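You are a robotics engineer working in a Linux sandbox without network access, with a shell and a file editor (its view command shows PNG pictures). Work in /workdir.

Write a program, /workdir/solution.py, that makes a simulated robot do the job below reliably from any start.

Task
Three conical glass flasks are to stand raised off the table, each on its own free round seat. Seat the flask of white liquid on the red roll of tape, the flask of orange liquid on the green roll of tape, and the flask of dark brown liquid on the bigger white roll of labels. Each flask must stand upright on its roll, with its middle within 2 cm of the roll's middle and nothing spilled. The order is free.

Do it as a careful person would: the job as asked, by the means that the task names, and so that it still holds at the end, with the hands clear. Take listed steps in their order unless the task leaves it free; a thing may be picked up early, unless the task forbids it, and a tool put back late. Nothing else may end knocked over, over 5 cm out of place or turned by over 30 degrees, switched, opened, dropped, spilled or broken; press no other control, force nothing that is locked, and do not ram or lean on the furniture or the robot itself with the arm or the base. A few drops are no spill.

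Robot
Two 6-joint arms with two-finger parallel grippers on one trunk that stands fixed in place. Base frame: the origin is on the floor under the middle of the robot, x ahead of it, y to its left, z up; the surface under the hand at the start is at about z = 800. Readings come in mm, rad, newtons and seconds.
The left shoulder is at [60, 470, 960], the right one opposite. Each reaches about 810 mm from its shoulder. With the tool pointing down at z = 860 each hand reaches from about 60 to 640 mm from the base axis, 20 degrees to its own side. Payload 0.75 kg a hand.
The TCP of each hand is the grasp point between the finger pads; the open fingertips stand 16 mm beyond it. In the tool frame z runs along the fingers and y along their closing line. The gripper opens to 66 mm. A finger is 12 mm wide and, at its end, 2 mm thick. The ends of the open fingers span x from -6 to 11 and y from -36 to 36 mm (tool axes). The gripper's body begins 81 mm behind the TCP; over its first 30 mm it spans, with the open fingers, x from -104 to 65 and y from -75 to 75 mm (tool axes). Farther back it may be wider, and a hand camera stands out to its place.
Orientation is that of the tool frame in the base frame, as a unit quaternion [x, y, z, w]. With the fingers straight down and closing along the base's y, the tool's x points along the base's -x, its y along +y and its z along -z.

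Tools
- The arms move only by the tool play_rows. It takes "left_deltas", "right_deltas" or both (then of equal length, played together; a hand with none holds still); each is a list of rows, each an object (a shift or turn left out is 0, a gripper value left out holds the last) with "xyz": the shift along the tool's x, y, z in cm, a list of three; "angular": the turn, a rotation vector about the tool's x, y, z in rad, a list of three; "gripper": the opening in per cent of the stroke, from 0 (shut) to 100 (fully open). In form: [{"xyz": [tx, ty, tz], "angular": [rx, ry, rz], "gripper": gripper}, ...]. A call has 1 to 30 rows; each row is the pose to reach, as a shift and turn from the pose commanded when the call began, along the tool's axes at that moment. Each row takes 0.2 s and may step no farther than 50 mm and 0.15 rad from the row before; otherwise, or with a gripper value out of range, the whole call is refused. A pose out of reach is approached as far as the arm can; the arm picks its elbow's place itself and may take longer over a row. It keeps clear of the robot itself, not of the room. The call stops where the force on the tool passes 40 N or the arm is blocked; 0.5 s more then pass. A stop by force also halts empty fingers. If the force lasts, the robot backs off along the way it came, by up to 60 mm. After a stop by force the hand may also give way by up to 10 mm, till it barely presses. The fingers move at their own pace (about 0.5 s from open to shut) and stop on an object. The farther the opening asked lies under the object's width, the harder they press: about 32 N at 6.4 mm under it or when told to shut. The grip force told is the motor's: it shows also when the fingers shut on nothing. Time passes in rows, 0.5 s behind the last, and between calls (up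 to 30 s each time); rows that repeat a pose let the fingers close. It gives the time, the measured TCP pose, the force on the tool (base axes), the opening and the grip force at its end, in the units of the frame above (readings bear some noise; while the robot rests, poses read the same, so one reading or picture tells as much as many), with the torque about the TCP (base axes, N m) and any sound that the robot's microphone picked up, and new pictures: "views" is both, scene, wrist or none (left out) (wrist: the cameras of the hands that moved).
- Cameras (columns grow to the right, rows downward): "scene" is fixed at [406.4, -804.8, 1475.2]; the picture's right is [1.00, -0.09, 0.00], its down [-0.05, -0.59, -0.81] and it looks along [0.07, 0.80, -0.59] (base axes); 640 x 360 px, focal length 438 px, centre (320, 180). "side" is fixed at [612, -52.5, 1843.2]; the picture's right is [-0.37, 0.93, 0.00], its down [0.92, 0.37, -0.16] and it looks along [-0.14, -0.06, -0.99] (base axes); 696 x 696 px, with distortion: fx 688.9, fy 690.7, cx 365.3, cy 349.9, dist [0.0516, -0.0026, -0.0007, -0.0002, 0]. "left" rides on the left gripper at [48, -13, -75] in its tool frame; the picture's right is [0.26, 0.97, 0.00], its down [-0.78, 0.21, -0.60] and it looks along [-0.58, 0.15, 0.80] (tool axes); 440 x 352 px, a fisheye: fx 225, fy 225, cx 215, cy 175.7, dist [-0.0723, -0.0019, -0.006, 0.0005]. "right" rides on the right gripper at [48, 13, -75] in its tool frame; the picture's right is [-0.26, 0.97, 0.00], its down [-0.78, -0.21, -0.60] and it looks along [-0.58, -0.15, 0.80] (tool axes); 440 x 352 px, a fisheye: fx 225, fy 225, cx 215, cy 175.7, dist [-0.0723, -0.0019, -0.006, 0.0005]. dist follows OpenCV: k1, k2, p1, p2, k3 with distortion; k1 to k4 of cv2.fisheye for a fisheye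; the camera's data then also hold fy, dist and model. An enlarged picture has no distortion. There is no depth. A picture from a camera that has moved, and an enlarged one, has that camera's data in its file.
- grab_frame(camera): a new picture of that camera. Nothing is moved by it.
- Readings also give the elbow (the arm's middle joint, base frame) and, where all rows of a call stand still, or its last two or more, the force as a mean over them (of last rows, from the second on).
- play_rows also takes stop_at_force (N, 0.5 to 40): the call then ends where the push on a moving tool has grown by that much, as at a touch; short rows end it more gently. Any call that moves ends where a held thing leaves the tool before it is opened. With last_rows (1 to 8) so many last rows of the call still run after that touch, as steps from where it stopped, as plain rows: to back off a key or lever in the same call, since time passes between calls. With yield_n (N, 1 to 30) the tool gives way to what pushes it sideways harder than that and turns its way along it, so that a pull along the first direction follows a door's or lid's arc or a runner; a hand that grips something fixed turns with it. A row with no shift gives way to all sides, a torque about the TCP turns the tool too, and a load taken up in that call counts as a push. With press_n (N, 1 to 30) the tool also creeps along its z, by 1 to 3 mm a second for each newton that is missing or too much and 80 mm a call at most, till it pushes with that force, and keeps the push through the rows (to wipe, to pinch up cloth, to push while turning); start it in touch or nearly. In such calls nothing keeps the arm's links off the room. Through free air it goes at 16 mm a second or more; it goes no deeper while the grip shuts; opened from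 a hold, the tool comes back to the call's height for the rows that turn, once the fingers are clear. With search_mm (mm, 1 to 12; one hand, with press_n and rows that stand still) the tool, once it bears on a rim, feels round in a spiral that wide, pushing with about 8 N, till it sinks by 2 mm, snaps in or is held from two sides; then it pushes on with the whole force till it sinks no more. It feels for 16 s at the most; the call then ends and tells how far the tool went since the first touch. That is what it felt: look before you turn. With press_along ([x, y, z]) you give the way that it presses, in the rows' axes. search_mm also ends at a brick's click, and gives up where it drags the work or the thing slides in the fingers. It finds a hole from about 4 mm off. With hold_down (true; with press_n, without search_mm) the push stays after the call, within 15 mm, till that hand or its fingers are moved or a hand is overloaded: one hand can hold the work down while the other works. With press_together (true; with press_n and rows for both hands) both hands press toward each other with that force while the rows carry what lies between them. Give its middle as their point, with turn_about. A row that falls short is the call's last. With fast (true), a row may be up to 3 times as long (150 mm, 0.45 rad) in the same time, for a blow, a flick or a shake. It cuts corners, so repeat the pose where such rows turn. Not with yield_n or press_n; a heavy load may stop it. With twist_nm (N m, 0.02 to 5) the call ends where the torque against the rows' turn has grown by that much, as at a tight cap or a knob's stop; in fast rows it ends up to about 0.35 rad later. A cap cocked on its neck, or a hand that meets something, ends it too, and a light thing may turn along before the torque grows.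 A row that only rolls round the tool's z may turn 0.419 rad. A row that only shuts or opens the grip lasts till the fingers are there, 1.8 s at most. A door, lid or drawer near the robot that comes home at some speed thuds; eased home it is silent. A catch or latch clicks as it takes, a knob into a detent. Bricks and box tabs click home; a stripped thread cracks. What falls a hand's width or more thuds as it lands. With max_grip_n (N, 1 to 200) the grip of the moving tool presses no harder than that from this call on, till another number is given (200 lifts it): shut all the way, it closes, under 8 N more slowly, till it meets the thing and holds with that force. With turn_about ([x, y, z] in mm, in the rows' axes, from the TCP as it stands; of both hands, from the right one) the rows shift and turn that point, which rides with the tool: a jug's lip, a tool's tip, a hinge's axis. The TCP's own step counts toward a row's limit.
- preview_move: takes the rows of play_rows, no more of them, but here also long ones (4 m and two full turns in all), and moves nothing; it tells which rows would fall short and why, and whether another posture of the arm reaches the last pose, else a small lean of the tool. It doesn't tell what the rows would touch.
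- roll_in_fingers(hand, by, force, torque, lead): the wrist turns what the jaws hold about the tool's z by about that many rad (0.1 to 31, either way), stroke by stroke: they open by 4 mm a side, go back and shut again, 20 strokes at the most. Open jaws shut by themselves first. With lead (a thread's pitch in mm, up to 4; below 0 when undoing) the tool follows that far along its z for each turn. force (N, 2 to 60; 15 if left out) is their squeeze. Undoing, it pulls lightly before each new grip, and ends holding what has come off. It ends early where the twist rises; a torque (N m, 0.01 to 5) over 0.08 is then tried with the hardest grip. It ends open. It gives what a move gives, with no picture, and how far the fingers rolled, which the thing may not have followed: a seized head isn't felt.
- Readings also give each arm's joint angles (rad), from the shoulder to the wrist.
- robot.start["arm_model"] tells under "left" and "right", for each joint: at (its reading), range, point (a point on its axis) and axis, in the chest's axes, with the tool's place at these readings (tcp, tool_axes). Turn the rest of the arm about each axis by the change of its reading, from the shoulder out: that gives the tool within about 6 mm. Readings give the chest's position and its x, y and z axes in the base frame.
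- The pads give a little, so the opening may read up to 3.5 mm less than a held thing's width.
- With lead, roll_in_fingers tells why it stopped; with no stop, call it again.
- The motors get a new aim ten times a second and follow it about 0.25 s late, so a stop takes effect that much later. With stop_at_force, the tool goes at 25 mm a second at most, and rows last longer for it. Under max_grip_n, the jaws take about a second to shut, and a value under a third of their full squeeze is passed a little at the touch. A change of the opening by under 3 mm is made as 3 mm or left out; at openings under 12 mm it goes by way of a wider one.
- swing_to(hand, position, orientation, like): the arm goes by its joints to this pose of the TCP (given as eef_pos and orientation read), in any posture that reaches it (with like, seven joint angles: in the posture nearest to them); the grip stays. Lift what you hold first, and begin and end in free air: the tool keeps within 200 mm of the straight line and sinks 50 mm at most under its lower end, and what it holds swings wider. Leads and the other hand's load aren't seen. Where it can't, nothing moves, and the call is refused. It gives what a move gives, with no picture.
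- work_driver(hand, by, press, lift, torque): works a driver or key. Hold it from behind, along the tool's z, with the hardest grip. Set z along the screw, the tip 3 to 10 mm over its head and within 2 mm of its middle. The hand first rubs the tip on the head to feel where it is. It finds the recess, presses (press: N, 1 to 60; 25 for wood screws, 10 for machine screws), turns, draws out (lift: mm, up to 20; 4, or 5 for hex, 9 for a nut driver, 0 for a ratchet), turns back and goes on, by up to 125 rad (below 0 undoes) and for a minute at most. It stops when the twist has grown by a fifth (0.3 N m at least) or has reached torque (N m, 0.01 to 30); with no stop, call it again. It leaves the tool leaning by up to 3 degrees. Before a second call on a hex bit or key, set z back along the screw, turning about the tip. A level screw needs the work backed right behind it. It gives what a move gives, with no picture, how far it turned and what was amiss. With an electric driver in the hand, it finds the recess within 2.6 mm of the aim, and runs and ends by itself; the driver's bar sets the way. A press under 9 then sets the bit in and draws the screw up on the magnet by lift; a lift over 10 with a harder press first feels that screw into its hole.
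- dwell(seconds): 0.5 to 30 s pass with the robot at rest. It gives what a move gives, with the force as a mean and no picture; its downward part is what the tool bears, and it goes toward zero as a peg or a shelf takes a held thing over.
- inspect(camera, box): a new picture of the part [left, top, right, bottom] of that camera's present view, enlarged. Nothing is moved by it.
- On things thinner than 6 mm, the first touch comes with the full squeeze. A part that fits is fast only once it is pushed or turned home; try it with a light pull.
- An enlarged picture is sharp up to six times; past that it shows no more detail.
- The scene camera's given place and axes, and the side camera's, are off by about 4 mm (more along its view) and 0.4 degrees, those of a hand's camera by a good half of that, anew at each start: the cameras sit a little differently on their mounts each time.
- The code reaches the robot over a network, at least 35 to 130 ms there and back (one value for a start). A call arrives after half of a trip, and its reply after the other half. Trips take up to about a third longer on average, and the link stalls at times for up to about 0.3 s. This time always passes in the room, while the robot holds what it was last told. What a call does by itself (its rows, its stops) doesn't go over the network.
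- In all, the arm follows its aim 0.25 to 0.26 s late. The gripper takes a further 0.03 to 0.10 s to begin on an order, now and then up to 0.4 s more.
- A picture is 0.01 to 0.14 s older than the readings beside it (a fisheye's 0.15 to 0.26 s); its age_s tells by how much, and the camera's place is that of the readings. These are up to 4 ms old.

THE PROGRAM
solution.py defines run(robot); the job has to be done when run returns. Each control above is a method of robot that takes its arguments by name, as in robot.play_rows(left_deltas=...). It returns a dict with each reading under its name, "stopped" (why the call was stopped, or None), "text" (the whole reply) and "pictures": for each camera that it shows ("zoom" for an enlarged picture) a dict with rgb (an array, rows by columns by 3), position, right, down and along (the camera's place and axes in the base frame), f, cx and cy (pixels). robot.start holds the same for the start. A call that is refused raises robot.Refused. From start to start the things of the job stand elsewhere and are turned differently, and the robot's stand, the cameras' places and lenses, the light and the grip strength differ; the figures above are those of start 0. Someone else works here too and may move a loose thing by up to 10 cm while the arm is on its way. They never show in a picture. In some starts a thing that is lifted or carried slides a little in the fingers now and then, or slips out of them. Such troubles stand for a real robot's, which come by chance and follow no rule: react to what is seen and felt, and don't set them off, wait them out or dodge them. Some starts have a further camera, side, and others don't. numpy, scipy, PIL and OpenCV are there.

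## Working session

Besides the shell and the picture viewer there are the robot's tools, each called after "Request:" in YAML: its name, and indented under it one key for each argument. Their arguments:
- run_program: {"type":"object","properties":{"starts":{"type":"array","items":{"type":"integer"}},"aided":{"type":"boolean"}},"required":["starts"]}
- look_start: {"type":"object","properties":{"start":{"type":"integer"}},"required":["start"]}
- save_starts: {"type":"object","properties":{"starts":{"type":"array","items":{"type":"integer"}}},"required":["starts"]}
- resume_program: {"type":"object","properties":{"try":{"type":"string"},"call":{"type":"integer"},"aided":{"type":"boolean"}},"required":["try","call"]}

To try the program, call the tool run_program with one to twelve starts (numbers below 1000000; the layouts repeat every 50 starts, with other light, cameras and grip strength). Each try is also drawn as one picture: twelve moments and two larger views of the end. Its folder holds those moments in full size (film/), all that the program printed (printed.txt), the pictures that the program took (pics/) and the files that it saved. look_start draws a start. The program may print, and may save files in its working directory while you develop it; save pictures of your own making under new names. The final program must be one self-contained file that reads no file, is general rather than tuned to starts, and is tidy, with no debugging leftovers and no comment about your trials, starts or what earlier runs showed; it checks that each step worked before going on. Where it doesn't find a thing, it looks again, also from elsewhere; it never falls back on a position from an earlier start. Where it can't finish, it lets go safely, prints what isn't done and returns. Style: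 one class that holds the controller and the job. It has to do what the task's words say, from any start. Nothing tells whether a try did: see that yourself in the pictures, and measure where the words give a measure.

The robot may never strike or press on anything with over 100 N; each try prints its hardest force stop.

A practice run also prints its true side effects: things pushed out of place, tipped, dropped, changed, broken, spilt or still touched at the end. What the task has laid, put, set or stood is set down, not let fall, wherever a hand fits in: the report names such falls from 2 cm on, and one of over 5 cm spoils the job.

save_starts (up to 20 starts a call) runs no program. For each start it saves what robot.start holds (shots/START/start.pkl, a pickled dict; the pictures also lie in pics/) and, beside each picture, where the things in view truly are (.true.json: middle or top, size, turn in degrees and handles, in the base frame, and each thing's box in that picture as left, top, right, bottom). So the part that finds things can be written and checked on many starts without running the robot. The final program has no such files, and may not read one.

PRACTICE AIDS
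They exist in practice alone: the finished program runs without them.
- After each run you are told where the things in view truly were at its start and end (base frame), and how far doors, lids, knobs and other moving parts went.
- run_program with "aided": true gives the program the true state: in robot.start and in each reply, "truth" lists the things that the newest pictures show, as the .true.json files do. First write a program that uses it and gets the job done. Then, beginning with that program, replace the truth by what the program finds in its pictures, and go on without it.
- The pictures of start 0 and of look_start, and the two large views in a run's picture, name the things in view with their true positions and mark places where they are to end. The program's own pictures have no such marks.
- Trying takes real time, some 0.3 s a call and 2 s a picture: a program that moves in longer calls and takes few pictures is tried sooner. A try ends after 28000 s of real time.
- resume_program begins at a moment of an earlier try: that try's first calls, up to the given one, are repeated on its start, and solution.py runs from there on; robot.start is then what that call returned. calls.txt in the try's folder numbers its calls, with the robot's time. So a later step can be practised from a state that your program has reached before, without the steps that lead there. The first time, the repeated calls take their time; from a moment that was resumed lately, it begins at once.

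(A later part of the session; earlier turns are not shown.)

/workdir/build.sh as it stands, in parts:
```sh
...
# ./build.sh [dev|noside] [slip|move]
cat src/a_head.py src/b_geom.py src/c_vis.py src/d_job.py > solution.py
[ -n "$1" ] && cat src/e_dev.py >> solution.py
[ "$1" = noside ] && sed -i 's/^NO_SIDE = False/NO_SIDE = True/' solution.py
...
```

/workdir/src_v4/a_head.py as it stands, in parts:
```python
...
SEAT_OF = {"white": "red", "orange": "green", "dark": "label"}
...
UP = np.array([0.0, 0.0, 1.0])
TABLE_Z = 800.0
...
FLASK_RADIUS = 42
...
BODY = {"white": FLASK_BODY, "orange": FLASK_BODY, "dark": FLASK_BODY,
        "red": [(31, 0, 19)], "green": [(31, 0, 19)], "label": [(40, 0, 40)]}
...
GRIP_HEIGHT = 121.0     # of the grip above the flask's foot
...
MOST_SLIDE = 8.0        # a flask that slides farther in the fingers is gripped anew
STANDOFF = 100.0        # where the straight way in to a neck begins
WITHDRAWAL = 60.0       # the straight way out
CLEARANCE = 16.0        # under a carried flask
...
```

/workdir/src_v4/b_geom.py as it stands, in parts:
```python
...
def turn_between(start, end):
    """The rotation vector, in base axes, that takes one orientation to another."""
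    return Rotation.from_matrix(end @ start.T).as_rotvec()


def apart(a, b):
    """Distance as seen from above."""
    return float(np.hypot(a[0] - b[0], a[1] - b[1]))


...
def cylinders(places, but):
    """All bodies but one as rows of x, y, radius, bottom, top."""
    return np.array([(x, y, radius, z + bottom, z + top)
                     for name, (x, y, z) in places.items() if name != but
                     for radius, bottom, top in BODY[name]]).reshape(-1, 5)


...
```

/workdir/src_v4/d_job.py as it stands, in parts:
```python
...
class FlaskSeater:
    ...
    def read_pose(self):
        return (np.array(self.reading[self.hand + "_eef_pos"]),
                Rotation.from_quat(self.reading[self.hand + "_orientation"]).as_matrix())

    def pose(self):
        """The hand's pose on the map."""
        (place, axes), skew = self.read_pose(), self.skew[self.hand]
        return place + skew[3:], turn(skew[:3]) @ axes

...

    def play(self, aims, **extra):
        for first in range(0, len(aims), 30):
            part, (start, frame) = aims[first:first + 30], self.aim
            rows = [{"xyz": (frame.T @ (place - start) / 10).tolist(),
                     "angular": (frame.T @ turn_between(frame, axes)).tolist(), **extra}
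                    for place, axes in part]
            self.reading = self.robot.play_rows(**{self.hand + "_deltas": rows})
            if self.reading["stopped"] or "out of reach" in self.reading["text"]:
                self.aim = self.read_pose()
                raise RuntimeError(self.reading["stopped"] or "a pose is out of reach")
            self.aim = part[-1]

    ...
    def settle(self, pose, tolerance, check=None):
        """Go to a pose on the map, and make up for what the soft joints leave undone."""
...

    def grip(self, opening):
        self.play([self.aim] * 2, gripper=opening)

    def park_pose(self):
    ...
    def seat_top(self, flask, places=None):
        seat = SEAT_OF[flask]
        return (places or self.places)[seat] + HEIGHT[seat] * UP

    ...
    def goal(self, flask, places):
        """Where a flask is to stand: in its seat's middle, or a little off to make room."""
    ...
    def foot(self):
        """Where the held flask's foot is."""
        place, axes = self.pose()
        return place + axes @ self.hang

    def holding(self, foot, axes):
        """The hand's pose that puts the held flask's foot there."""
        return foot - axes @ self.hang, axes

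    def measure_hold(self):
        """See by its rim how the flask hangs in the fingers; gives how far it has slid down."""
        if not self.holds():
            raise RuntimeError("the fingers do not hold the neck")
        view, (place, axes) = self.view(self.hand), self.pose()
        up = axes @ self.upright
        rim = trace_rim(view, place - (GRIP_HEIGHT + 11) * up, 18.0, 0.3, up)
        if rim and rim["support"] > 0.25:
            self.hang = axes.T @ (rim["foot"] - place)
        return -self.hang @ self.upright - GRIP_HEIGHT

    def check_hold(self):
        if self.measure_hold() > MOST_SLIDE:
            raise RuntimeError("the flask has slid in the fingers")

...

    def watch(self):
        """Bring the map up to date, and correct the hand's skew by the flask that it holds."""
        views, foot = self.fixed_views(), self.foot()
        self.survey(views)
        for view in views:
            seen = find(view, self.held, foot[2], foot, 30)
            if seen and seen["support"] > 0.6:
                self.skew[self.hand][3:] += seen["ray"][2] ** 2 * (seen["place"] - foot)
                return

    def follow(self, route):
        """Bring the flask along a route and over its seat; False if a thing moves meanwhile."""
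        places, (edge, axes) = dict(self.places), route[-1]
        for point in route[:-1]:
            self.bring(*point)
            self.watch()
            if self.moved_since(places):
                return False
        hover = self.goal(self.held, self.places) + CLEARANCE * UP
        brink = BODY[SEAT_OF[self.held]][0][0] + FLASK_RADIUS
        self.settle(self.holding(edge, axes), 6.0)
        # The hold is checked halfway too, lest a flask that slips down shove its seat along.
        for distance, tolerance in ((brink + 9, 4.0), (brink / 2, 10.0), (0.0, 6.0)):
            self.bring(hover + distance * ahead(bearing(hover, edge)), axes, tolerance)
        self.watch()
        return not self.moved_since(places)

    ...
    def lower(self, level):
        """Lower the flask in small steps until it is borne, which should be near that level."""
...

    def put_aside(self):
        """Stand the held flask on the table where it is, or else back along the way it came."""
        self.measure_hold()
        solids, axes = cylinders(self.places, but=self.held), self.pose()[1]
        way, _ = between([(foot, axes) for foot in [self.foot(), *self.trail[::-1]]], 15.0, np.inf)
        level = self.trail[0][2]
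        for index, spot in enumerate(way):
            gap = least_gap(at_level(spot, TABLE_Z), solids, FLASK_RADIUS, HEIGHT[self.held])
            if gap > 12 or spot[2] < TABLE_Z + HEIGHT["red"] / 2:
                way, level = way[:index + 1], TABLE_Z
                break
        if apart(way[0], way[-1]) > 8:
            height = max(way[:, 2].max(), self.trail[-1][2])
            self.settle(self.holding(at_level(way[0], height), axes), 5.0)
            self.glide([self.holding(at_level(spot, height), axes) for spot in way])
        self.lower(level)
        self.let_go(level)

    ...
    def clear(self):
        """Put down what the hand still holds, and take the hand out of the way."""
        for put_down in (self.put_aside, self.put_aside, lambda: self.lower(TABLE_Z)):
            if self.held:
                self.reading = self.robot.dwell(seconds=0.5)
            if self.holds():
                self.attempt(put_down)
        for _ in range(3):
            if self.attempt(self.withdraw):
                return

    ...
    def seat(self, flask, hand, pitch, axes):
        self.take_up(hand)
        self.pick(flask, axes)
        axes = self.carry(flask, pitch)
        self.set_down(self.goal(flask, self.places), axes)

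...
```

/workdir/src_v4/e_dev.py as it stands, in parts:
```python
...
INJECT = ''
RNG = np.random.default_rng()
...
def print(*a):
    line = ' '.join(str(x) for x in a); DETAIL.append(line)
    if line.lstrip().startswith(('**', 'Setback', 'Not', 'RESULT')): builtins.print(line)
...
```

```bash
cd /workdir && for f in runs/018_*/printed.txt runs/019_*/printed.txt runs/020_*/printed.txt; do echo "== $f"; grep -h "INJECT\|MOVED\|RESULT\|STOP" $f | cut -c1-150; done | head -220
```

```text
== runs/018_start1/printed.txt
  ** INJECT slip white to 41 row 0 t 36.2
  ** INJECT slip white to 0 row 1 t 77.0
  ** MOVED red [470.  267.  799.5] -> [464.  295.  799.5] tilt 0 t 78.6 tcp [479.  230.2 953.3] dist 158 held white
  ** INJECT slip orange to 41 row 1 t 168.0
  ** INJECT slip orange to 0 row 0 t 210.8
  ** MOVED green [581.   24.  799.5] -> [586.   37.  799.5] tilt 0 t 212.9 tcp [566.2  -8.4 956. ] dist 161 held orange
  ** INJECT slip dark to 46 row 1 t 309.7
  ** INJECT slip dark to 0 row 1 t 348.4
RESULT white: 4 (est 2) z 19 tilt 0; orange: 3 (est 2) z 19 tilt 0; dark: 2 (est 3) z 40 tilt 0; t 415.7
== runs/018_start17/printed.txt
  ** INJECT slip white to 41 row 1 t 36.6
  ** INJECT slip white to 0 row 0 t 70.9
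  ** MOVED red [581.  185.  799.5] -> [585.  144.  800.5] tilt 0 t 72.8 tcp [583.2 239.4 951. ] dist 161 held white
  ** INJECT slip orange to 41 row 1 t 153.9
  ** INJECT slip orange to 0 row 0 t 193.2
  ** MOVED green [537.   50.  799.5] -> [541.   62.  799.5] tilt 0 t 195.1 tcp [529.9  18.1 948.5] dist 153 held orange
  ** INJECT slip dark to 46 row 0 t 284.4
RESULT white: 2 (est 2) z 19 tilt 0; orange: 2 (est 3) z 19 tilt 0; dark: 171 (est 33) z -42 tilt 99; t 371.3
== runs/018_start18/printed.txt
  ** INJECT slip white to 41 row 0 t 36.3
  ** INJECT slip white to 0 row 0 t 73.4
  ** INJECT slip orange to 41 row 0 t 198.8
  ** INJECT slip orange to 0 row 0 t 238.2
  ** INJECT slip dark to 45 row 1 t 385.2
  ** INJECT slip dark to 0 row 0 t 423.3
RESULT white: 2 (est 3) z 19 tilt 0; orange: 4 (est 4) z 19 tilt 0; dark: 1 (est 1) z 40 tilt 0; t 485.3
== runs/018_start20/printed.txt
  ** INJECT slip white to 41 row 1 t 35.1
  ** INJECT slip white to 0 row 0 t 71.9
  ** MOVED red [567.  193.  799.5] -> [565.  213.  799.5] tilt 0 t 73.8 tcp [567.2 146.9 962.1] dist 169 held white
  ** INJECT slip orange to 41 row 1 t 166.4
  ** INJECT slip orange to 0 row 1 t 208.1
  ** MOVED green [591.  -24.  799.5] -> [604.  -49.  799.5] tilt 0 t 209.6 tcp [578.5  18.7 952. ] dist 159 held orange
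  ** INJECT slip dark to 46 row 1 t 259.0
  ** INJECT slip dark to 0 row 1 t 336.4
RESULT white: 2 (est 2) z 19 tilt 0; orange: 1 (est 2) z 19 tilt 0; dark: 1 (est 0) z 40 tilt 0; t 397.5
== runs/018_start21/printed.txt
  ** INJECT slip orange to 41 row 1 t 69.6
  ** MOVED green [642.  -86.  799.5] -> [657.  -98.  799.5] tilt 0 t 71.2 tcp [576.5 -40.1 949.7] dist 170 held orange
  ** MOVED green [658.  -98.  799.5] -> [ 709.  -132.   799.5] tilt 0 t 75.5 tcp [610.3 -64.6 980.5] dist 190 held orange
  ** STOP 75.5 stopped in row 7 (right hand): the held thing left the tool; the commanded pose is now the measured one [('stopped in row 7 (right hand
  ** INJECT slip orange to 0 row 1 t 111.4
  ** MOVED green [ 709.  -132.   799.5] -> [ 716.  -141.   800.5] tilt 0 t 112.9 tcp [ 679.1 -112.1  949.6] dist 154 held orange
  ** INJECT slip white to 41 row 0 t 202.5
  ** INJECT slip white to 0 row 0 t 241.2
  ** MOVED red [649.   42.  799.5] -> [670.   76.  799.5] tilt 0 t 242.9 tcp [627.    9.7 960.1] dist 165 held white
  ** MOVED red [673.   77.  800.5] -> [675.   83.  799.5] tilt 0 t 249.3 tcp [652.5  38.7 964. ] dist 169 held white
  ** INJECT slip dark to 46 row 1 t 330.2
  ** STOP 364.3 stopped in row 3 (right hand): the held thing left the tool; the commanded pose is now the measured one [('stopped in row 3 (right han
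  ** INJECT slip dark to 0 row 1 t 397.9
RESULT white: 1 (est 1) z 19 tilt 0; orange: 5 (est 6) z 19 tilt 0; dark: 3 (est 4) z 40 tilt 0; t 413.8
== runs/018_start9/printed.txt
  ** INJECT slip white to 41 row 0 t 35.1
  ** INJECT slip white to 0 row 1 t 72.2
  ** MOVED red [598.  256.  799.5] -> [587.  287.  799.5] tilt 0 t 73.7 tcp [608.7 211.7 951.7] dist 159 held white
  ** INJECT slip orange to 41 row 1 t 198.0
  ** INJECT slip orange to 0 row 0 t 235.2
  ** MOVED green [656.   61.  799.5] -> [661.   71.  799.5] tilt 0 t 237.0 tcp [624.7  25.6 949. ] dist 157 held orange
  ** INJECT slip dark to 46 row 0 t 325.7
  ** INJECT slip dark to 0 row 1 t 361.9
  ** STOP 410.6 stopped in row 2 (right hand): the force on the tool passed its limit at 40 N (the readings are from after the stop); the commanded po
RESULT white: 4 (est 4) z 19 tilt 0; orange: 7 (est 4) z 19 tilt 0; dark: 8 (est 8) z 40 tilt 0; t 471.2
== runs/019_start1/printed.txt
  ** INJECT slip white to 37 row 1 t 36.5
  ** INJECT slip white to 0 row 1 t 76.6
  ** MOVED red [470.  267.  799.5] -> [465.  293.  799.5] tilt 0 t 78.4 tcp [479.  236.9 953.4] dist 157 held white
  ** INJECT slip orange to 37 row 1 t 170.9
  ** INJECT slip orange to 0 row 1 t 212.6
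  ** MOVED green [581.   24.  799.5] -> [590.   42.  799.5] tilt 0 t 214.3 tcp [563.6  -3.9 952.9] dist 157 held orange
  ** INJECT slip dark to 41 row 1 t 314.5
RESULT white: 2 (est 4) z 19 tilt 0; orange: 3 (est 3) z 19 tilt 0; dark: 131 (est 28) z -42 tilt 99; t 388.6
== runs/019_start16/printed.txt
  ** INJECT slip dark to 41 row 1 t 37.5
  ** INJECT slip orange to 36 row 1 t 83.9
  ** INJECT slip white to 36 row 1 t 129.1
  ** INJECT slip orange to 0 row 1 t 176.9
  ** MOVED green [551.  -70.  799.5] -> [565.  -61.  799.5] tilt 0 t 178.6 tcp [516.9 -82.  962.1] dist 167 held orange
  ** INJECT slip white to 0 row 1 t 284.5
  ** MOVED red [544.   30.  799.5] -> [538.    8.  799.5] tilt 0 t 286.1 tcp [558.5  75.5 955.5] dist 163 held white
RESULT white: 120 (est 120) z 0 tilt 0; orange: 5 (est 2) z 19 tilt 0; dark: 160 (est 34) z -42 tilt 99; t 376.7
== runs/019_start21/printed.txt
  ** INJECT slip orange to 36 row 1 t 36.4
  ** INJECT slip orange to 0 row 1 t 75.4
  ** MOVED green [642.  -86.  799.5] -> [ 649.  -101.   799.5] tilt 0 t 76.8 tcp [620.9 -58.8 952.8] dist 157 held orange
  ** INJECT slip dark to 41 row 1 t 123.6
  ** INJECT slip white to 37 row 1 t 450.0
  ** INJECT slip white to 0 row 1 t 528.4
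  ** MOVED red [649.   42.  799.5] -> [653.   49.  799.5] tilt 0 t 530.4 tcp [618.   23.6 948.7] dist 153 held white
  ** STOP 537.2 stopped in row 11 (left hand): the held thing left the tool; the commanded pose is now the measured one [('stopped in row 11 (left han
RESULT white: 5 (est 5) z 19 tilt 0; orange: 2 (est 1) z 19 tilt 0; dark: 201 (est 34) z -36 tilt 94; t 720.6
== runs/019_start29/printed.txt
  ** INJECT slip white to 37 row 1 t 37.9
  ** INJECT slip white to 0 row 1 t 75.5
  ** MOVED red [664.  161.  799.5] -> [663.  145.  799.5] tilt 0 t 77.1 tcp [676.3 209.8 959.8] dist 168 held white
  ** INJECT slip orange to 36 row 1 t 167.8
  ** INJECT slip orange to 0 row 1 t 207.5
  ** MOVED green [539.   93.  799.5] -> [543.  121.  799.5] tilt 0 t 209.1 tcp [540.7  71.  959.5] dist 162 held orange
  ** INJECT slip dark to 41 row 1 t 297.8
  ** INJECT slip dark to 0 row 1 t 334.0
RESULT white: 3 (est 2) z 19 tilt 0; orange: 4 (est 1) z 19 tilt 0; dark: 3 (est 4) z 40 tilt 0; t 394.5
== runs/019_start36/printed.txt
  ** INJECT slip white to 36 row 1 t 36.1
  ** INJECT slip white to 0 row 1 t 102.9
  ** MOVED red [598.  193.  799.5] -> [602.  168.  800.5] tilt 0 t 104.4 tcp [592.3 243.6 945.2] dist 154 held white
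  ** INJECT slip orange to 37 row 1 t 193.1
  ** INJECT slip orange to 0 row 1 t 237.0
  ** MOVED green [584.   56.  799.5] -> [595.   48.  800.5] tilt 0 t 238.5 tcp [559.3  66.9 961. ] dist 164 held orange
  ** MOVED green [595.   48.  800.5] -> [602.   53.  799.5] tilt 0 t 239.5 tcp [590.   51.2 968.1] dist 168 held orange
  ** STOP 239.5 stopped in row 1 (right hand): the held thing left the tool; the commanded pose is now the measured one [('stopped in row 1 (right han
  ** MOVED orange [555.  -6. 808.] -> [579.  17. 809.] tilt 23 t 303.5 tcp [537.1 -18.1 960. ] dist 154 held None
  ** MOVED green [602.   53.  799.5] -> [609.   89.  799.5] tilt 0 t 303.5 tcp [537.1 -18.1 960. ] dist 187 held None
  ** MOVED orange [577.  18. 809.] -> [564.  29. 808.] tilt 18 t 310.6 tcp [578.6   3.1 951.7] dist 143 held None
  ** MOVED orange [565.  28. 808.] -> [581.  18. 809.] tilt 23 t 328.6 tcp [537.2  74.1 939.2] dist 142 held None
  ** MOVED orange [581.  18. 809.] -> [591.   7. 809.] tilt 32 t 329.9 tcp [573.4  65.4 925.7] dist 126 held None
  ** MOVED orange [591.   4. 808.] -> [568.  28. 808.] tilt 18 t 333.6 tcp [583.1  54.1 912.1] dist 116 held None
  ** INJECT slip dark to 41 row 1 t 363.6
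  ** MOVED orange [569.  27. 808.] -> [585.  18. 809.] tilt 23 t 481.1 tcp [543.   70.5 945.3] dist 146 held None
  ** MOVED orange [585.  18. 809.] -> [566.  30. 808.] tilt 18 t 483.8 tcp [583.7  64.1 930.4] dist 130 held None
RESULT white: 3 (est 1) z 19 tilt 0; orange: 77 (est 57) z 8 tilt 18; dark: 189 (est 29) z -42 tilt 99; t 526.9
== runs/019_start44/printed.txt
  ** INJECT slip white to 36 row 1 t 38.1
  ** INJECT slip white to 0 row 1 t 39.7
  ** MOVED red [555.  153.  799.5] -> [559.  171.  799.5] tilt 0 t 41.2 tcp [548.2 125.6 949.3] dist 152 held white
  ** INJECT slip orange to 37 row 1 t 133.8
  ** MOVED green [613.   -4.  799.5] -> [632.    8.  800.5] tilt 0 t 135.3 tcp [547.3 -37.7 944.2] dist 162 held orange
  ** INJECT slip orange to 0 row 1 t 175.9
  ** INJECT slip dark to 41 row 1 t 269.0
RESULT white: 3 (est 4) z 19 tilt 0; orange: 3 (est 2) z 19 tilt 0; dark: 215 (est 41) z -42 tilt 99; t 320.0
== runs/019_start5/printed.txt
  ** INJECT slip orange to 36 row 1 t 38.8
  ** INJECT slip orange to 0 row 1 t 81.5
  ** MOVED green [568.   33.  799.5] -> [561.   11.  799.5] tilt 0 t 83.1 tcp [563.1  55.6 948.4] dist 151 held orange
  ** INJECT slip white to 36 row 1 t 172.5
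  ** INJECT slip white to 0 row 1 t 211.6
  ** MOVED red [520.  122.  799.5] -> [517.   94.  799.5] tilt 0 t 213.3 tcp [507.5 141.6 957.2] dist 159 held white
  ** INJECT slip dark to 41 row 1 t 313.1
  ** MOVED white [515.  94. 819.] -> [519. 106. 819.] tilt 0 t 314.8 tcp [ 433.2 -133.9  979.3] dist 290 held dark
RESULT white: 8 (est 11) z 19 tilt 0; orange: 4 (est 3) z 19 tilt 0; dark: 162 (est 45) z -42 tilt 99; t 366.1
== runs/019_start71/printed.txt
  ** INJECT slip orange to 37 row 1 t 36.1
  ** INJECT slip orange to 0 row 1 t 75.6
  ** MOVED green [642.  -86.  799.5] -> [ 651.  -100.   800.5] tilt 0 t 77.1 tcp [622.1 -62.3 953.8] dist 157 held orange
  ** STOP 122.7 stopped in row 1 (right hand): the held thing left the tool; the commanded pose is now the measured one [('stopped in row 1 (right han
  ** INJECT slip white to 37 row 1 t 201.8
  ** INJECT slip white to 0 row 1 t 239.9
  ** MOVED red [649.   42.  799.5] -> [662.   57.  799.5] tilt 0 t 241.4 tcp [624.4  16.6 955. ] dist 159 held white
  ** INJECT slip dark to 41 row 1 t 329.1
  ** INJECT slip dark to 0 row 1 t 364.8
RESULT white: 5 (est 3) z 19 tilt 0; orange: 3 (est 1) z 19 tilt 0; dark: 2 (est 1) z 40 tilt 0; t 424.2
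== runs/020_start16/printed.txt
  ** INJECT slip dark to 0 row 1 t 39.8
  ** INJECT slip orange to 0 row 1 t 90.3
  ** MOVED green [551.  -70.  799.5] -> [578.  -57.  799.5] tilt 0 t 91.9 tcp [520.1 -86.4 957. ] dist 161 held orange
  ** INJECT slip white to 0 row 1 t 277.6
  ** MOVED red [544.   30.  799.5] -> [551.   20.  799.5] tilt 0 t 279.2 tcp [512.8  53.2 958.1] dist 163 held white
RESULT white: 9 (est 8) z 19 tilt 0; orange: 4 (est 2) z 19 tilt 0; dark: 1 (est 3) z 40 tilt 0; t 346.4
== runs/020_start21/printed.txt
  ** INJECT slip orange to 0 row 1 t 72.8
  ** MOVED green [642.  -86.  799.5] -> [645.  -95.  800.5] tilt 0 t 74.4 tcp [624.1 -60.4 957.5] dist 161 held orange
  ** INJECT slip white to 0 row 1 t 205.7
  ** MOVED red [649.   42.  799.5] -> [664.   56.  799.5] tilt 0 t 207.2 tcp [624.3  18.8 959.3] dist 163 held white
  ** STOP 210.4 stopped in row 2 (left hand): the held thing left the tool; the commanded pose is now the measured one [('stopped in row 2 (left hand)
  ** INJECT slip dark to 0 row 1 t 293.6
RESULT white: 4 (est 5) z 19 tilt 0; orange: 1 (est 1) z 19 tilt 0; dark: 2 (est 2) z 40 tilt 0; t 390.6
== runs/020_start36/printed.txt
  ** INJECT slip white to 0 row 1 t 37.0
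  ** MOVED red [598.  193.  799.5] -> [604.  166.  799.5] tilt 0 t 38.5 tcp [587.  238.2 951.1] dist 159 held white
  ** INJECT slip orange to 0 row 1 t 155.8
  ** MOVED green [584.   56.  799.5] -> [605.   42.  799.5] tilt 0 t 157.4 tcp [560.6  63.  953.8] dist 156 held orange
  ** INJECT slip dark to 0 row 1 t 242.8
RESULT white: 3 (est 2) z 19 tilt 0; orange: 4 (est 3) z 19 tilt 0; dark: 5 (est 5) z 40 tilt 0; t 307.8
== runs/020_start44/printed.txt
  ** INJECT slip white to 0 row 1 t 38.6
  ** MOVED red [555.  153.  799.5] -> [559.  176.  799.5] tilt 0 t 40.1 tcp [548.1 125.2 947.2] dist 150 held white
  ** INJECT slip orange to 0 row 1 t 161.7
  ** MOVED green [613.   -4.  799.5] -> [630.    4.  799.5] tilt 0 t 163.3 tcp [586.9 -13.6 940.8] dist 144 held orange
  ** INJECT slip dark to 0 row 1 t 257.3
RESULT white: 4 (est 2) z 19 tilt 0; orange: 6 (est 4) z 19 tilt 0; dark: 6 (est 6) z 40 tilt 0; t 274.0
== runs/020_start5/printed.txt
  ** INJECT slip orange to 0 row 1 t 40.2
  ** MOVED green [568.   33.  799.5] -> [579.   35.  799.5] tilt 0 t 41.9 tcp [517.8  16.8 952. ] dist 161 held orange
  ** MOVED orange [508.  23. 809.] -> [520.  21. 809.] tilt 22 t 104.2 tcp [426.1  62.6 973.3] dist 188 held None
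  ** MOVED green [579.   35.  799.5] -> [589.   36.  800.5] tilt 0 t 104.2 tcp [426.1  62.6 973.3] dist 233 held None
  ** MOVED orange [521.  21. 809.] -> [579.   9. 808.] tilt 32 t 110.5 tcp [472.7  44.  946.9] dist 148 held None
  ** MOVED green [591.   36.  799.5] -> [644.   37.  799.5] tilt 0 t 110.5 tcp [472.7  44.  946.9] dist 189 held None
  ** MOVED orange [579.   9. 808.] -> [597.  22. 779.] tilt 81 t 111.7 tcp [521.3  30.5 939.5] dist 145 held None
  ** MOVED green [644.   37.  799.5] -> [699.   43.  799.5] tilt 0 t 111.7 tcp [521.3  30.5 939.5] dist 186 held None
  ** OTHER MOVED glass beaker [750.0, 50.0, 850.0] [764.0, 51.0, 850.0] 111.7
  ** MOVED orange [597.  22. 779.] -> [598.  20. 785.] tilt 76 t 113.1 tcp [519.2  51.5 863.7] dist 119 held None
  ** MOVED orange [598.  20. 785.] -> [581.  21. 758.] tilt 99 t 114.0 tcp [521.9  38.2 911. ] dist 148 held None
  ** INJECT slip white to 0 row 1 t 188.9
  ** MOVED red [520.  122.  799.5] -> [525.  107.  799.5] tilt 0 t 190.5 tcp [488.5 145.5 956.4] dist 162 held white
  ** INJECT slip dark to 0 row 1 t 364.0
RESULT white: 12 (est 9) z 19 tilt 0; orange: 120 (est 168) z -42 tilt 99; dark: 3 (est 3) z 40 tilt 0; t 506.6
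== runs/020_start9/printed.txt
  ** INJECT slip white to 0 row 1 t 36.8
  ** MOVED red [598.  256.  799.5] -> [596.  281.  799.5] tilt 0 t 38.2 tcp [592.9 211.8 954.9] dist 162 held white
  ** MOVED red [595.  281.  799.5] -> [593.  317.  799.5] tilt 0 t 80.0 tcp [590.6 192.5 955.2] dist 179 held white
  ** INJECT slip orange to 0 row 1 t 193.6
  ** MOVED green [656.   61.  799.5] -> [663.   76.  799.5] tilt 0 t 195.8 tcp [632.6  31.5 950.6] dist 156 held orange
  ** INJECT slip dark to 0 row 1 t 280.6
RESULT white: 2 (est 2) z 19 tilt 0; orange: 2 (est 3) z 19 tilt 0; dark: 2 (est 2) z 40 tilt 0; t 337.2
```

```bash
cd /workdir && cat src/c_vis.py
```

```text
# ---------------------------------------------------------------- vision

# Outlines as rings (radius, height), each with the mix of red, green and blue that
# falls off across it from the inside to the outside.
LIQUID = [(39.5, 2), (40.8, 6), (36.5, 16)]
TAPE = [(30.7, 0), (30.7, 19)]
OUTLINES = {
    "white": [(LIQUID, (1, 0, 0))],
    "orange": [(LIQUID, (0.6, 0, -0.6))],
    "dark": [(LIQUID, (0, -1.5, 0))],
    "red": [(TAPE, (0.7, -0.7, 0)), ([(16.8, 19)], (-0.7, 0, 0))],
    "green": [(TAPE, (0, 2, -2.5)), ([(16.8, 19)], (-0.7, 0, 0))],
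    "label": [([(39.7, 0), (39.7, 40)], (1, 0, 0)), ([(13.1, 40)], (0, 0, -0.8))],
}
# A flask's rim shows as two thin dark rings: radius, height.
RIM = [(18.6, 144.5), (15.9, 141.5)]
# The coloured face of each thing: height, inner radius, outer radius.
FACE = {"white": (10, 0, 38), "orange": (10, 0, 38), "dark": (10, 0, 38),
        "red": (15, 19, 31), "green": (15, 19, 31), "label": (32, 15, 40)}
CIRCLE = np.array([(np.cos(a), np.sin(a), 0) for a in np.radians(np.arange(0, 360, 5))])
CELL = 3.0
GRID = np.stack(np.meshgrid(np.arange(240, 960, CELL), np.arange(-720, 720, CELL),
                            [0.0], indexing="ij"), -1)[:, :, 0]


def make_view(picture):
    """A picture with its camera, and its colours as multiples of the table's colour."""
    view = {key: picture.get(key) for key in ("f", "fy", "cx", "cy", "dist", "model")}
    axes = np.column_stack([picture["right"], picture["down"], picture["along"]])
    view["axes"] = Rotation.from_matrix(axes).as_matrix()
    view["place"] = np.array(picture["position"], float)
    rgb = picture["rgb"].astype(np.float32)
    middle = GRID[(np.abs(GRID[..., 1]) < 400) & (np.abs(GRID[..., 0] - 580) < 220)]
    table = sample(rgb, project(view, middle[None, ::7] + TABLE_Z * UP))[0]
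    table = table[np.isfinite(table[:, 0])]
    if len(table) < 50:
        table = rgb.reshape(-1, 3)
    table = table[table[:, 1] >= 0.6 * np.percentile(table[:, 1], 80)]
    view["colour"] = rgb / np.maximum(np.median(table, axis=0), 1).astype(np.float32)
    grey = cv2.GaussianBlur(view["colour"].mean(2), (0, 0), 0.6)
    filled = cv2.morphologyEx(grey, cv2.MORPH_CLOSE,
                              cv2.getStructuringElement(cv2.MORPH_ELLIPSE, (5, 5)))
    view["lines"] = np.minimum((filled - grey) / (filled + 0.3) / 0.07, 1)
    return view


def project(view, points):
    """Pixel columns and rows of points in the base frame; NaN behind the camera."""
    x, y, z = np.moveaxis((points - view["place"]) @ view["axes"], -1, 0)
    z, k = np.where(z > 1, z, np.nan), view["dist"]
    a, b = x / z, y / z
    r2 = a * a + b * b + 1e-12
    if view["model"] == "fisheye":
        angle = np.arctan(np.sqrt(r2))
        scale = angle * np.polyval([*k[::-1], 1], angle ** 2) / np.sqrt(r2)
        a, b = a * scale, b * scale
    elif k is not None:
        scale = np.where(r2 < 2, np.polyval([k[4], k[1], k[0], 1], r2), np.nan)
        a, b = (a * scale + 2 * k[2] * a * b + k[3] * (r2 + 2 * a * a),
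                b * scale + 2 * k[3] * a * b + k[2] * (r2 + 2 * b * b))
    return np.stack([view["cx"] + view["f"] * a, view["cy"] + (view["fy"] or view["f"]) * b],
                    -1) - 0.5


def sample(image, pixels):
    """The image at a two-dimensional array of pixels; NaN outside it."""
    pixels = np.nan_to_num(pixels, nan=-9.0).clip(-9, 9999).astype(np.float32)
    return cv2.remap(image, pixels, None, cv2.INTER_LINEAR,
                     borderMode=cv2.BORDER_CONSTANT, borderValue=(np.nan,) * 4)


def ramp(value, low, high):
    return np.clip((value - low) / (high - low), 0, 1)


def likeness(name, colour):
    """How much each pixel has the colour of the named thing, from 0 to 1."""
    red, green, blue = np.moveaxis(np.log(colour + 0.02), -1, 0)
    warm, yellow = red - green, green - blue
    if name == "red":
        return ramp(warm - yellow, 0.45, 0.75) * ramp(red, -0.4, -0.1)
    if name == "orange":
        return ramp(yellow, 0.2, 0.35) * ramp(warm, 0.1, 0.25) * ramp(red, 0.0, 0.15)
    if name == "green":
        return ramp(yellow - warm, 0.15, 0.35)
    if name == "dark":
        return ramp(-np.maximum(red, green), 0.15, 0.5)
    seen = np.nan_to_num(red, nan=0.0)
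    level = cv2.medianBlur(np.uint8(np.clip(128 + 100 * seen, 98, 255)), 51) / 100 - 1.28
    headroom = np.clip(np.percentile(seen, 99.9) - level, 0.1, 0.5)
    return ramp((red - level) / headroom, 0.3, 0.7) * ramp(-yellow, -0.25, -0.1)


def ring_mean(image, inner, outer):
    steps = np.arange(-int(outer / CELL), int(outer / CELL) + 1) * CELL
    radius = np.hypot(steps[:, None], steps)
    kernel = ((radius >= inner) & (radius <= outer)).astype(np.float32)
    return cv2.filter2D(image, -1, kernel / kernel.sum(), borderType=cv2.BORDER_CONSTANT)


def candidates(view, name, level, near=None, within=np.inf):
    """Places on that level where a patch has the thing's colour and size, best first."""
    height, inner, outer = FACE[name]
    colour = sample(view["colour"], project(view, GRID + (level + height) * UP))
    like = np.nan_to_num(likeness(name, colour)).astype(np.float32)
    score = ring_mean(like, inner + 2 * bool(inner), outer - 3)
    score -= ring_mean(like, outer + 8, outer + 22)
    if name == "white":
        score *= ramp(ring_mean(like, 0, 16), 0.6, 0.9)
    if near is not None:
        score[np.linalg.norm(GRID[..., :2] - near[:2], axis=-1) > within] = 0
    found = []
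    while len(found) < 6 and score.max() > 0.3:
        cell = np.unravel_index(score.argmax(), score.shape)
        found.append((GRID[cell] + level * UP, score[cell]))
        score[np.linalg.norm(GRID - GRID[cell], axis=-1) < 45] = 0
    return found


def ray_frame(direction):
    along = unit(direction)
    across = unit(np.cross(along, [0.6, 0.8, 0.01]))
    return np.column_stack([across, np.cross(along, across), along])


def outline(view, foot, rings, frame):
    """Evenly spaced points on the silhouette of a stack of rings, and their outward normals."""
    points = np.concatenate([foot + radius * CIRCLE + height * UP for radius, height in rings])
    local = (points - view["place"]) @ frame
    flat = np.float32(1000 * local[:, :2] / local[:, 2:])
    hull = cv2.convexHull(flat, returnPoints=False)[:, 0]
    hull = np.append(hull, hull[0])
    run = np.append(0, np.cumsum(np.linalg.norm(np.diff(flat[hull], axis=0), axis=1)))
    even = np.linspace(0, run[-1], len(CIRCLE), endpoint=False)
    points = np.column_stack([np.interp(even, run, column) for column in points[hull].T])
    pixels = project(view, points)
    tangent = np.roll(pixels, -1, 0) - np.roll(pixels, 1, 0)
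    normals = unit(tangent[:, ::-1] * [1, -1])
    return points, normals * np.sign(np.nansum(normals * (pixels - np.nanmean(pixels, axis=0))))


def edge_profiles(view, shape, foot, frame, offsets):
    """For each outline point: the edge strength at these offsets along its normal, and
    how many pixels it moves outward for each mm that the thing moves along the frame."""
    strengths, slopes = [], []
    for index, (rings, mix) in enumerate(OUTLINES[shape]):
        points, normals = outline(view, foot, rings, frame)
        pixels = project(view, points)
        slopes.append(np.column_stack([
            np.sum((project(view, points + axis) - pixels) * normals, 1) for axis in frame.T]))
        probes = pixels[:, None] + offsets[:, None] * normals[:, None]
        inside = sample(view["colour"], probes - normals[:, None])
        outside = sample(view["colour"], probes + normals[:, None])
        strength = (inside - outside) @ np.array(mix, np.float32)
        if index == 0:
            beyond = sample(view["colour"], probes + 3 * normals[:, None])
            strength[(beyond[..., 1] < 0.42) & (beyond[..., 2] > beyond[..., 1])] = 0
        strengths.append(strength)
    return np.nan_to_num(np.concatenate(strengths)), np.nan_to_num(np.concatenate(slopes))


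def trace(view, shape, foot, span=12.0, depth=0.12):
    """Fit a shape to the edges within span of a guess and within that share of its range.

    Gives the foot, its covariance, the line of sight and the share of the outline found.
    """
    height = np.mean([ring[1] for ring in OUTLINES[shape][0][0]])
    sight = foot + height * UP - view["place"]
    distance, frame = np.linalg.norm(sight), ray_frame(sight)
    if distance < 50 or not frame[:, 2] @ view["axes"][:, 2] > 0.35:
        return None
    per_mm = view["f"] / distance
    size = OUTLINES[shape][0][0][0][0] * per_mm
    step = max(0.7, span * per_mm / 14)
    reach = 1.5 * span * per_mm + depth * size + 3
    offsets = np.arange(-reach, reach, 0.5)
    strength, slope = edge_profiles(view, shape, foot, frame, offsets)
    peaks = strength.max(1).reshape(len(OUTLINES[shape]), -1)
    strong = np.repeat(np.maximum(np.percentile(peaks, 60, axis=1), 0.15), peaks.shape[1])
    votes = cv2.GaussianBlur(np.clip(strength / strong[:, None], 0, 1), (0, 1), step)
    sideways = np.linspace(-span, span, 2 * int(np.ceil(span * per_mm / step)) + 1)
    ranges = distance * np.linspace(-depth, depth, 2 * int(np.ceil(depth * size / 0.7)) + 1)
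    shifts = np.array(list(itertools.product(sideways, sideways, ranges)))
    columns = np.clip(np.rint(2 * (shifts @ slope.T + reach)).astype(int), 0, len(offsets) - 1)
    foot = foot + frame @ shifts[votes[np.arange(len(votes)), columns].sum(1).argmax()]

    offsets = np.arange(-2.5, 2.6, 0.25)
    prior = np.diag([0.01, 0.01, 1 / (depth * distance) ** 2])
    for tolerance in (2.0, 1.5, 1.2):
        strength, slope = edge_profiles(view, shape, foot, frame, offsets)
        peak = strength.max(1)
        crest = np.maximum(strength - 0.7 * peak[:, None], 0)
        miss = crest @ offsets / (crest.sum(1) + 1e-9)
        weight = ramp(peak / strong, 0.15, 0.45) * ramp(-np.abs(miss), -tolerance, -tolerance / 2)
        normal = slope.T @ (weight[:, None] * slope)
        foot = foot + frame @ np.linalg.solve(normal + prior, slope.T @ (weight * miss))
    # Neighbouring edge points err alike, so a whole outline counts as a few of them.
    covariance = np.linalg.inv(normal * 20 / len(weight) + prior)
    covariance += np.diag([0.5, 0.5, 0.012 * distance]) ** 2
    return {"foot": foot, "covariance": frame @ covariance @ frame.T,
            "ray": unit(foot + height * UP - view["place"]),
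            "support": min(part.mean() for part in np.split(weight, len(OUTLINES[shape])))}


def trace_rim(view, foot, span=10.0, depth=0.06, up=UP):
    """Like trace, for the rim of a flask whose axis points up that way."""
    sight = foot + RIM[0][1] * up - view["place"]
    distance, frame = np.linalg.norm(sight), ray_frame(sight)
    if distance < 40 or not frame[:, 2] @ view["axes"][:, 2] > 0.35:
        return None
    rings = [radius * CIRCLE[::2] @ ray_frame(up).T + height * up for radius, height in RIM]
    pixel = distance / view["f"]
    box = np.array([span, span, depth * distance])
    cell = max(pixel, span / 12) * np.array([1, 1, 0.6 * distance / RIM[0][0]])
    passes = []
    for blur in (0.5 * cell[0] / pixel, 0.1):
        steps = [range(-count, count + 1) for count in np.rint(box / cell).astype(int)]
        feet = foot + (cell * list(itertools.product(*steps))) @ frame.T
        lines = cv2.GaussianBlur(view["lines"], (0, 0), blur)
        outer, inner = (np.nan_to_num(sample(lines, project(view, feet[:, None] + ring))).mean(1)
                        for ring in rings)
        passes.append(np.sqrt(outer * inner))
        foot, box, cell = feet[passes[-1].argmax()], np.minimum(box, 1.25 * cell), cell / 4
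    spread = [0.5 + 0.4 * pixel] * 2 + [distance * (0.012 + 0.03 * pixel)]
    return {"foot": foot, "covariance": frame @ np.diag(spread) ** 2 @ frame.T,
            "ray": unit(foot + RIM[0][1] * up - view["place"]),
            "support": passes[1].max() - np.median(passes[0])}


def on_level(sighting, level):
    """Where the line of sight puts the foot if the thing stands on that level."""
    return sighting["foot"] + sighting["ray"] * (level - sighting["foot"][2]) / sighting["ray"][2]


def find(view, name, level, near=None, within=np.inf, depth=0.02):
    """The best sighting of a thing that stands on that level, or None."""
    best = None
    for guess, score in candidates(view, name, level, near, within):
        seen = trace(view, name, guess, depth=depth)
        if seen is None or seen["support"] < 0.5:
            continue
        seen["place"], seen["merit"] = on_level(seen, level), seen["support"] + score
        if name == "white" and (near is None or apart(near, guess) > 40):
            # Other things are white and round as well, but have a core or lack a rim.
            roll = trace(view, "label", on_level(seen, level + 12) - 12 * UP)
            rim = trace_rim(view, seen["place"], depth=depth)
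            if (roll and roll["support"] > 0.6
                    or not rim or rim["support"] < max(0.12, (1.65 - seen["merit"]) / 2)):
                continue
        if best is None or seen["merit"] > best["merit"]:
            best = seen
    return best


def free_table(view, places):
    """For each cell of the grid, how far it is from any edge that no mapped thing explains."""
    fine, broad = (cv2.GaussianBlur(np.log(view["colour"] + 0.1), (0, 0), blur)
                   for blur in (0.8, 1.6))
    edges = cv2.GaussianBlur(np.abs(fine - broad).max(2), (0, 0), 1.0)
    for name, place in places.items():
        rings = [place + (radius + 12) * CIRCLE + (top + 5) * UP for radius, _, top in BODY[name]]
        rings.append(at_level(place, TABLE_Z) + (BODY[name][0][0] + 28) * CIRCLE)
        pixels = np.nan_to_num(project(view, np.concatenate(rings))).clip(-999, 9999)
        cv2.fillConvexPoly(edges, cv2.convexHull(np.int32(pixels)), 0)
    edges = sample(edges, project(view, GRID + TABLE_Z * UP))
    busy = np.uint8(edges > np.nanmedian(edges) + 0.009)
    _, patches, stats, _ = cv2.connectedComponentsWithStats(busy)
    busy[stats[patches, cv2.CC_STAT_AREA] < 20] = 0
    return CELL * cv2.distanceTransform(1 - busy, cv2.DIST_L2, 5)


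def least_free(free, places):
    """The least free distance at these places; 0 off the grid."""
    cells = (places[None, :, 1::-1] - GRID[0, 0, 1::-1]) / CELL
    return float(np.nan_to_num(sample(free, cells)).min())


def skewed(view, skew):
    """The view after its camera is turned about the view's pivot and shifted."""
    rotation, pivot = turn(skew[:3]), view["pivot"] + skew[3:]
    return {**view, "axes": rotation @ view["axes"], "pivot": pivot,
            "place": pivot + rotation @ (view["place"] - view["pivot"])}


def tie_to_map(pivot, sightings, places, spread):
    """The turn about the pivot and the shift that bring a camera's sightings onto the map.

    sightings are pairs of a name and a sighting. Each thing may be a little off its mapped
    place, and a few may be far off. Also gives the things' fitted places.
    """
    names = sorted({name for name, _ in sightings})
    whiten = [np.linalg.inv(np.linalg.cholesky(seen["covariance"])) for _, seen in sightings]

    def fitted(x):
        return {name: places[name] + np.append(off, 0)
                for name, off in zip(names, x[6:].reshape(-1, 2))}

    def residuals(x):
        back, feet = turn(x[:3]).T, fitted(x)
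        misses = [w @ (pivot + back @ (feet[name] - pivot - x[3:6]) - seen["foot"])
                  for (name, seen), w in zip(sightings, whiten)]
        misses += list(x[6:].reshape(-1, 2) / 2.5)
        damped = [m * np.sqrt(np.log1p(m @ m / 9 + 1e-9) / (m @ m / 9 + 1e-9)) for m in misses]
        return np.concatenate([x[:6] / spread, *damped])

    starts = [np.zeros(6 + 2 * len(names))]
    for name, seen in sightings:
        starts.append(starts[0].copy())
        starts[-1][6 + 2 * names.index(name):][:2] = (seen["foot"] - places[name])[:2]
    scale = np.append(spread, np.full(2 * len(names), 5.0))
    best = min((least_squares(residuals, x, x_scale=scale, max_nfev=40) for x in starts),
               key=lambda fit: fit.cost)
    return best.x[:6], fitted(best.x)
```

```bash
cd /workdir && python - <<'EOF'
s=open('src/d_job.py').read()
def rep(a,b):
    global s
    assert s.count(a)==1,(a,s.count(a))
    s=s.replace(a,b)
rep('''    def play(self, aims, **extra):
''','''    def play(self, aims, fingers=(), **options):
''')
rep('''"angular": (frame.T @ turn_between(frame, axes)).tolist(), **extra}''','''"angular": (frame.T @ turn_between(frame, axes)).tolist(), **dict(fingers)}''')
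rep('''self.robot.play_rows(**{self.hand + "_deltas": rows})''','''self.robot.play_rows(**{self.hand + "_deltas": rows}, **options)''')
rep('''    def grip(self, opening):
        self.play([self.aim] * 2, gripper=opening)
''','''    def grip(self, opening, **options):
        self.play([self.aim] * 2, {"gripper": opening}, **options)
''')
rep('''    def put_aside(self):
        """Stand the held flask on the table where it is, or else back along the way it came."""
        self.measure_hold()
        solids, axes = cylinders(self.places, but=self.held), self.pose()[1]
''','''    def regrip(self, level):
        """Rest a flask that has slid on that level, take its neck lower down and lift it off.

        The fingers keep a light hold meanwhile, for the flask may stand on an edge.
        """
        self.lower(level)
        slide, foot, (place, axes) = self.measure_hold(), self.foot(), self.pose()
        try:
            self.grip(0, max_grip_n=LIGHT_GRIP)
            self.settle((place - slide * UP, axes), 3.0)
        finally:
            self.grip(0, max_grip_n=FULL_GRIP)
            self.hang = axes.T @ (foot - self.pose()[0])
        self.check_hold()
        self.settle(self.holding(self.foot() + CLEARANCE / 2 * UP, axes), 4.0, self.check_hold)

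    def put_aside(self):
        """Stand the held flask on the table where it is, or else back along the way it came."""
        slid, top = self.measure_hold() > MOST_SLIDE, self.seat_top(self.held)
        if slid and apart(self.foot(), top) < self.brink() - 8 and self.foot()[2] > top[2] - 10:
            self.regrip(top[2])
        solids, axes = cylinders(self.places, but=self.held), self.pose()[1]
''')
rep('''        brink = BODY[SEAT_OF[self.held]][0][0] + FLASK_RADIUS
''','')
rep('''((brink + 9, 4.0), (brink / 2, 10.0), (0.0, 6.0))''','''((self.brink() + 9, 4.0), (self.brink() / 2, 10.0), (0.0, 6.0))''')
rep('''    def measure_hold(self):
''','''    def brink(self):
        """How far from its seat's middle the held flask begins to be over the seat."""
        return BODY[SEAT_OF[self.held]][0][0] + FLASK_RADIUS

    def measure_hold(self):
''')
rep('''(self.put_aside, self.put_aside, lambda: self.lower(TABLE_Z))''','''[self.put_aside] * 5 + [lambda: self.lower(TABLE_Z)]''')
open('src/d_job.py','w').write(s)
s=open('src/a_head.py').read()
rep('''STANDOFF = 100.0 ''','''LIGHT_GRIP = 2          # newtons; with these the fingers can slide along a neck
FULL_GRIP = 200
STANDOFF = 100.0 ''')
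open('src/a_head.py','w').write(s)

s=open('src/e_dev.py').read()
a=s.index('    def play(self, aims, **extra):'); b=s.index('    def watch(self):')
s=s[:a]+'''    def play(self, aims, fingers=(), **options):
        if self.inject is not None and not fingers:
            k, self.inject = self.inject, None; (start, frame) = self.aim
            w = self.reading[self.hand + '_gripper_width']
            aims = list(aims); first = len(aims) + k if k > -9 else 0
            if k == -9: aims = [self.aim] + aims; last = len(aims) + 1
            else: last = first + 2
            aims += [aims[-1]] * (last + 2 - len(aims))
            rows = [{"xyz": (frame.T @ (p - start) / 10).tolist(), "angular": (frame.T @ turn_between(frame, a)).tolist(), 'gripper': (w + 5) / .66 if first <= i < last else 0} for i, (p, a) in enumerate(aims)]
            self.reading = self.robot.play_rows(**{self.hand + "_deltas": rows})
            if self.reading['stopped']: self.aim = self.read_pose(); raise RuntimeError(self.reading['stopped'])
            self.aim = aims[-1]; return
        super().play(aims, fingers, **options)
    inject = None
    def bring(self, foot, axes, tolerance=6.0):
        d = apart(foot, self.goal(self.held, self.places)); n = self.injected.count(self.held)
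        if INJECT == 'slip' and n == 0 and (tolerance == 10 and RNG.random() < 0.7 or d < 1):
            self.injected += (self.held,); self.inject = int(RNG.choice([-1, 0])); print('  ** INJECT slip', self.held, 'to', round(d), 'row', self.inject, 't', self.robot.clock)
        super().bring(foot, axes, tolerance)
    def state(self, tag):
        if not self.robot.T: return
        self.robot.grab_frame(camera=self.fixed[0]); T = self.robot.T; h = self.held
        print('  **', tag, h, 'off', round(apart(T[h], T[SEAT_OF[h]])), 'z', round(T[h][2] - self.seat_top(h)[2]), 'tilt', self.robot.tilt[h], 'w', self.reading[self.hand + '_gripper_width'], 'gf', self.reading[self.hand + '_grip_force'], 'slide %.1f' % (-self.hang @ self.upright - GRIP_HEIGHT), 't', self.robot.clock)
    def regrip(self, level):
        self.state('regrip begins')
        try: super().regrip(level)
        finally: self.state('regrip ends')
    def grip(self, opening, **options):
        super().grip(opening, **options)
        if options: self.state('grip %d' % options['max_grip_n'])
        if INJECT == 'slip' and options.get('max_grip_n') == FULL_GRIP and RNG.random() < 0.4:
            self.inject = -9; print('  ** INJECT slip at the lift')
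'''+s[b:]
open('src/e_dev.py','w').write(s)
EOF
./build.sh dev && echo ok
```

```text
ok
```

Request:
run_program:
  starts: [6636,4416]
  aided: true

```text
start 6636: the program ran to its end; ended at 243 s after 267 calls; force stops 1, the hardest at 40 N; side effects: none; picture: runs/029_start6636/film.png
truly, at the start (base frame, mm): conical flask middle [420.0, 150.0, 872.0], turned 180.0 degrees; insulating tape middle [598.0, 193.0, 809.0], turned -108.0 degrees; conical flask middle [420.0, 0.0, 872.0], turned 180.0 degrees; insulating tape middle [584.0, 56.0, 809.0], turned 144.0 degrees; conical flask middle [420.0, -150.0, 872.0], turned 180.0 degrees; label roll middle [531.0, -62.0, 820.0], turned 0.0 degrees
truly, at the end (base frame, mm): conical flask middle [598.0, 195.0, 891.0], turned -165.0 degrees; conical flask middle [581.0, 55.0, 891.0], turned -174.0 degrees; conical flask middle [533.0, -62.0, 912.0], turned -161.0 degrees; label roll middle [531.0, -62.0, 820.0], turned 0.0 degrees; cross screwdriver middle [550.0, -500.0, 815.0], turned -170.0 degrees; pliers middle [550.0, -428.0, 808.0], turned -5.0 degrees
  ** SLID orange [ 6.4 -4.5  1.2] t 72.4
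  ** STOP 91.6 stopped in row 1 (right hand): the force on the tool passed its limit at 40 N (the readings are from after the stop); the commanded pose is now the measured one [('stopped in row 1 (right hand)', 'the force on the tool passed its limit at 40 N (the readings are from after the stop); the commanded pose is now the measured one')]
Setback of the right hand: stopped in row 1 (right hand): the force on the tool passed its limit at 40 N (the readings are from after the stop); the commanded pose is now the measured one
  ** SLID orange [ 8.3 -1.2 -0.8] t 135.1
  ** SLID dark [-15.4  -0.1  11.5] t 184.0
Setback of the left hand: the flask has slid in the fingers
RESULT white: 2 (est 2) z 19 tilt 0; orange: 0 (est 3) z 19 tilt 0; dark: 2 (est 4) z 40 tilt 0; t 242.9

start 4416: the program ran to its end; ended at 168 s after 201 calls; force stops 0; side effects: none; picture: runs/029_start4416/film.png
truly, at the start (base frame, mm): conical flask middle [420.0, 100.0, 872.0], turned 180.0 degrees; insulating tape middle [544.0, 30.0, 809.0], turned 91.0 degrees; conical flask middle [420.0, -50.0, 872.0], turned 180.0 degrees; insulating tape middle [551.0, -70.0, 809.0], turned -45.0 degrees; conical flask middle [420.0, -200.0, 872.0], turned 180.0 degrees; label roll middle [590.0, -345.0, 820.0], turned -88.0 degrees
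truly, at the end (base frame, mm): conical flask middle [542.0, 31.0, 891.0], turned 142.0 degrees; conical flask middle [551.0, -69.0, 891.0], turned 172.0 degrees; conical flask middle [590.0, -345.0, 912.0], turned 157.0 degrees; label roll middle [590.0, -345.0, 820.0], turned -88.0 degrees; pliers middle [550.0, -478.0, 808.0], turned -5.0 degrees; cross screwdriver middle [550.0, -550.0, 815.0], turned -170.0 degrees; sponge middle [450.0, 840.0, 816.0]
  ** SLID white [-12.4  -1.1   2.3] t 114.5
Setback of the left hand: the flask has slid in the fingers
RESULT white: 5 (est 1) z 19 tilt 0; orange: 2 (est 2) z 19 tilt 0; dark: 0 (est 1) z 40 tilt 0; t 167.8
```

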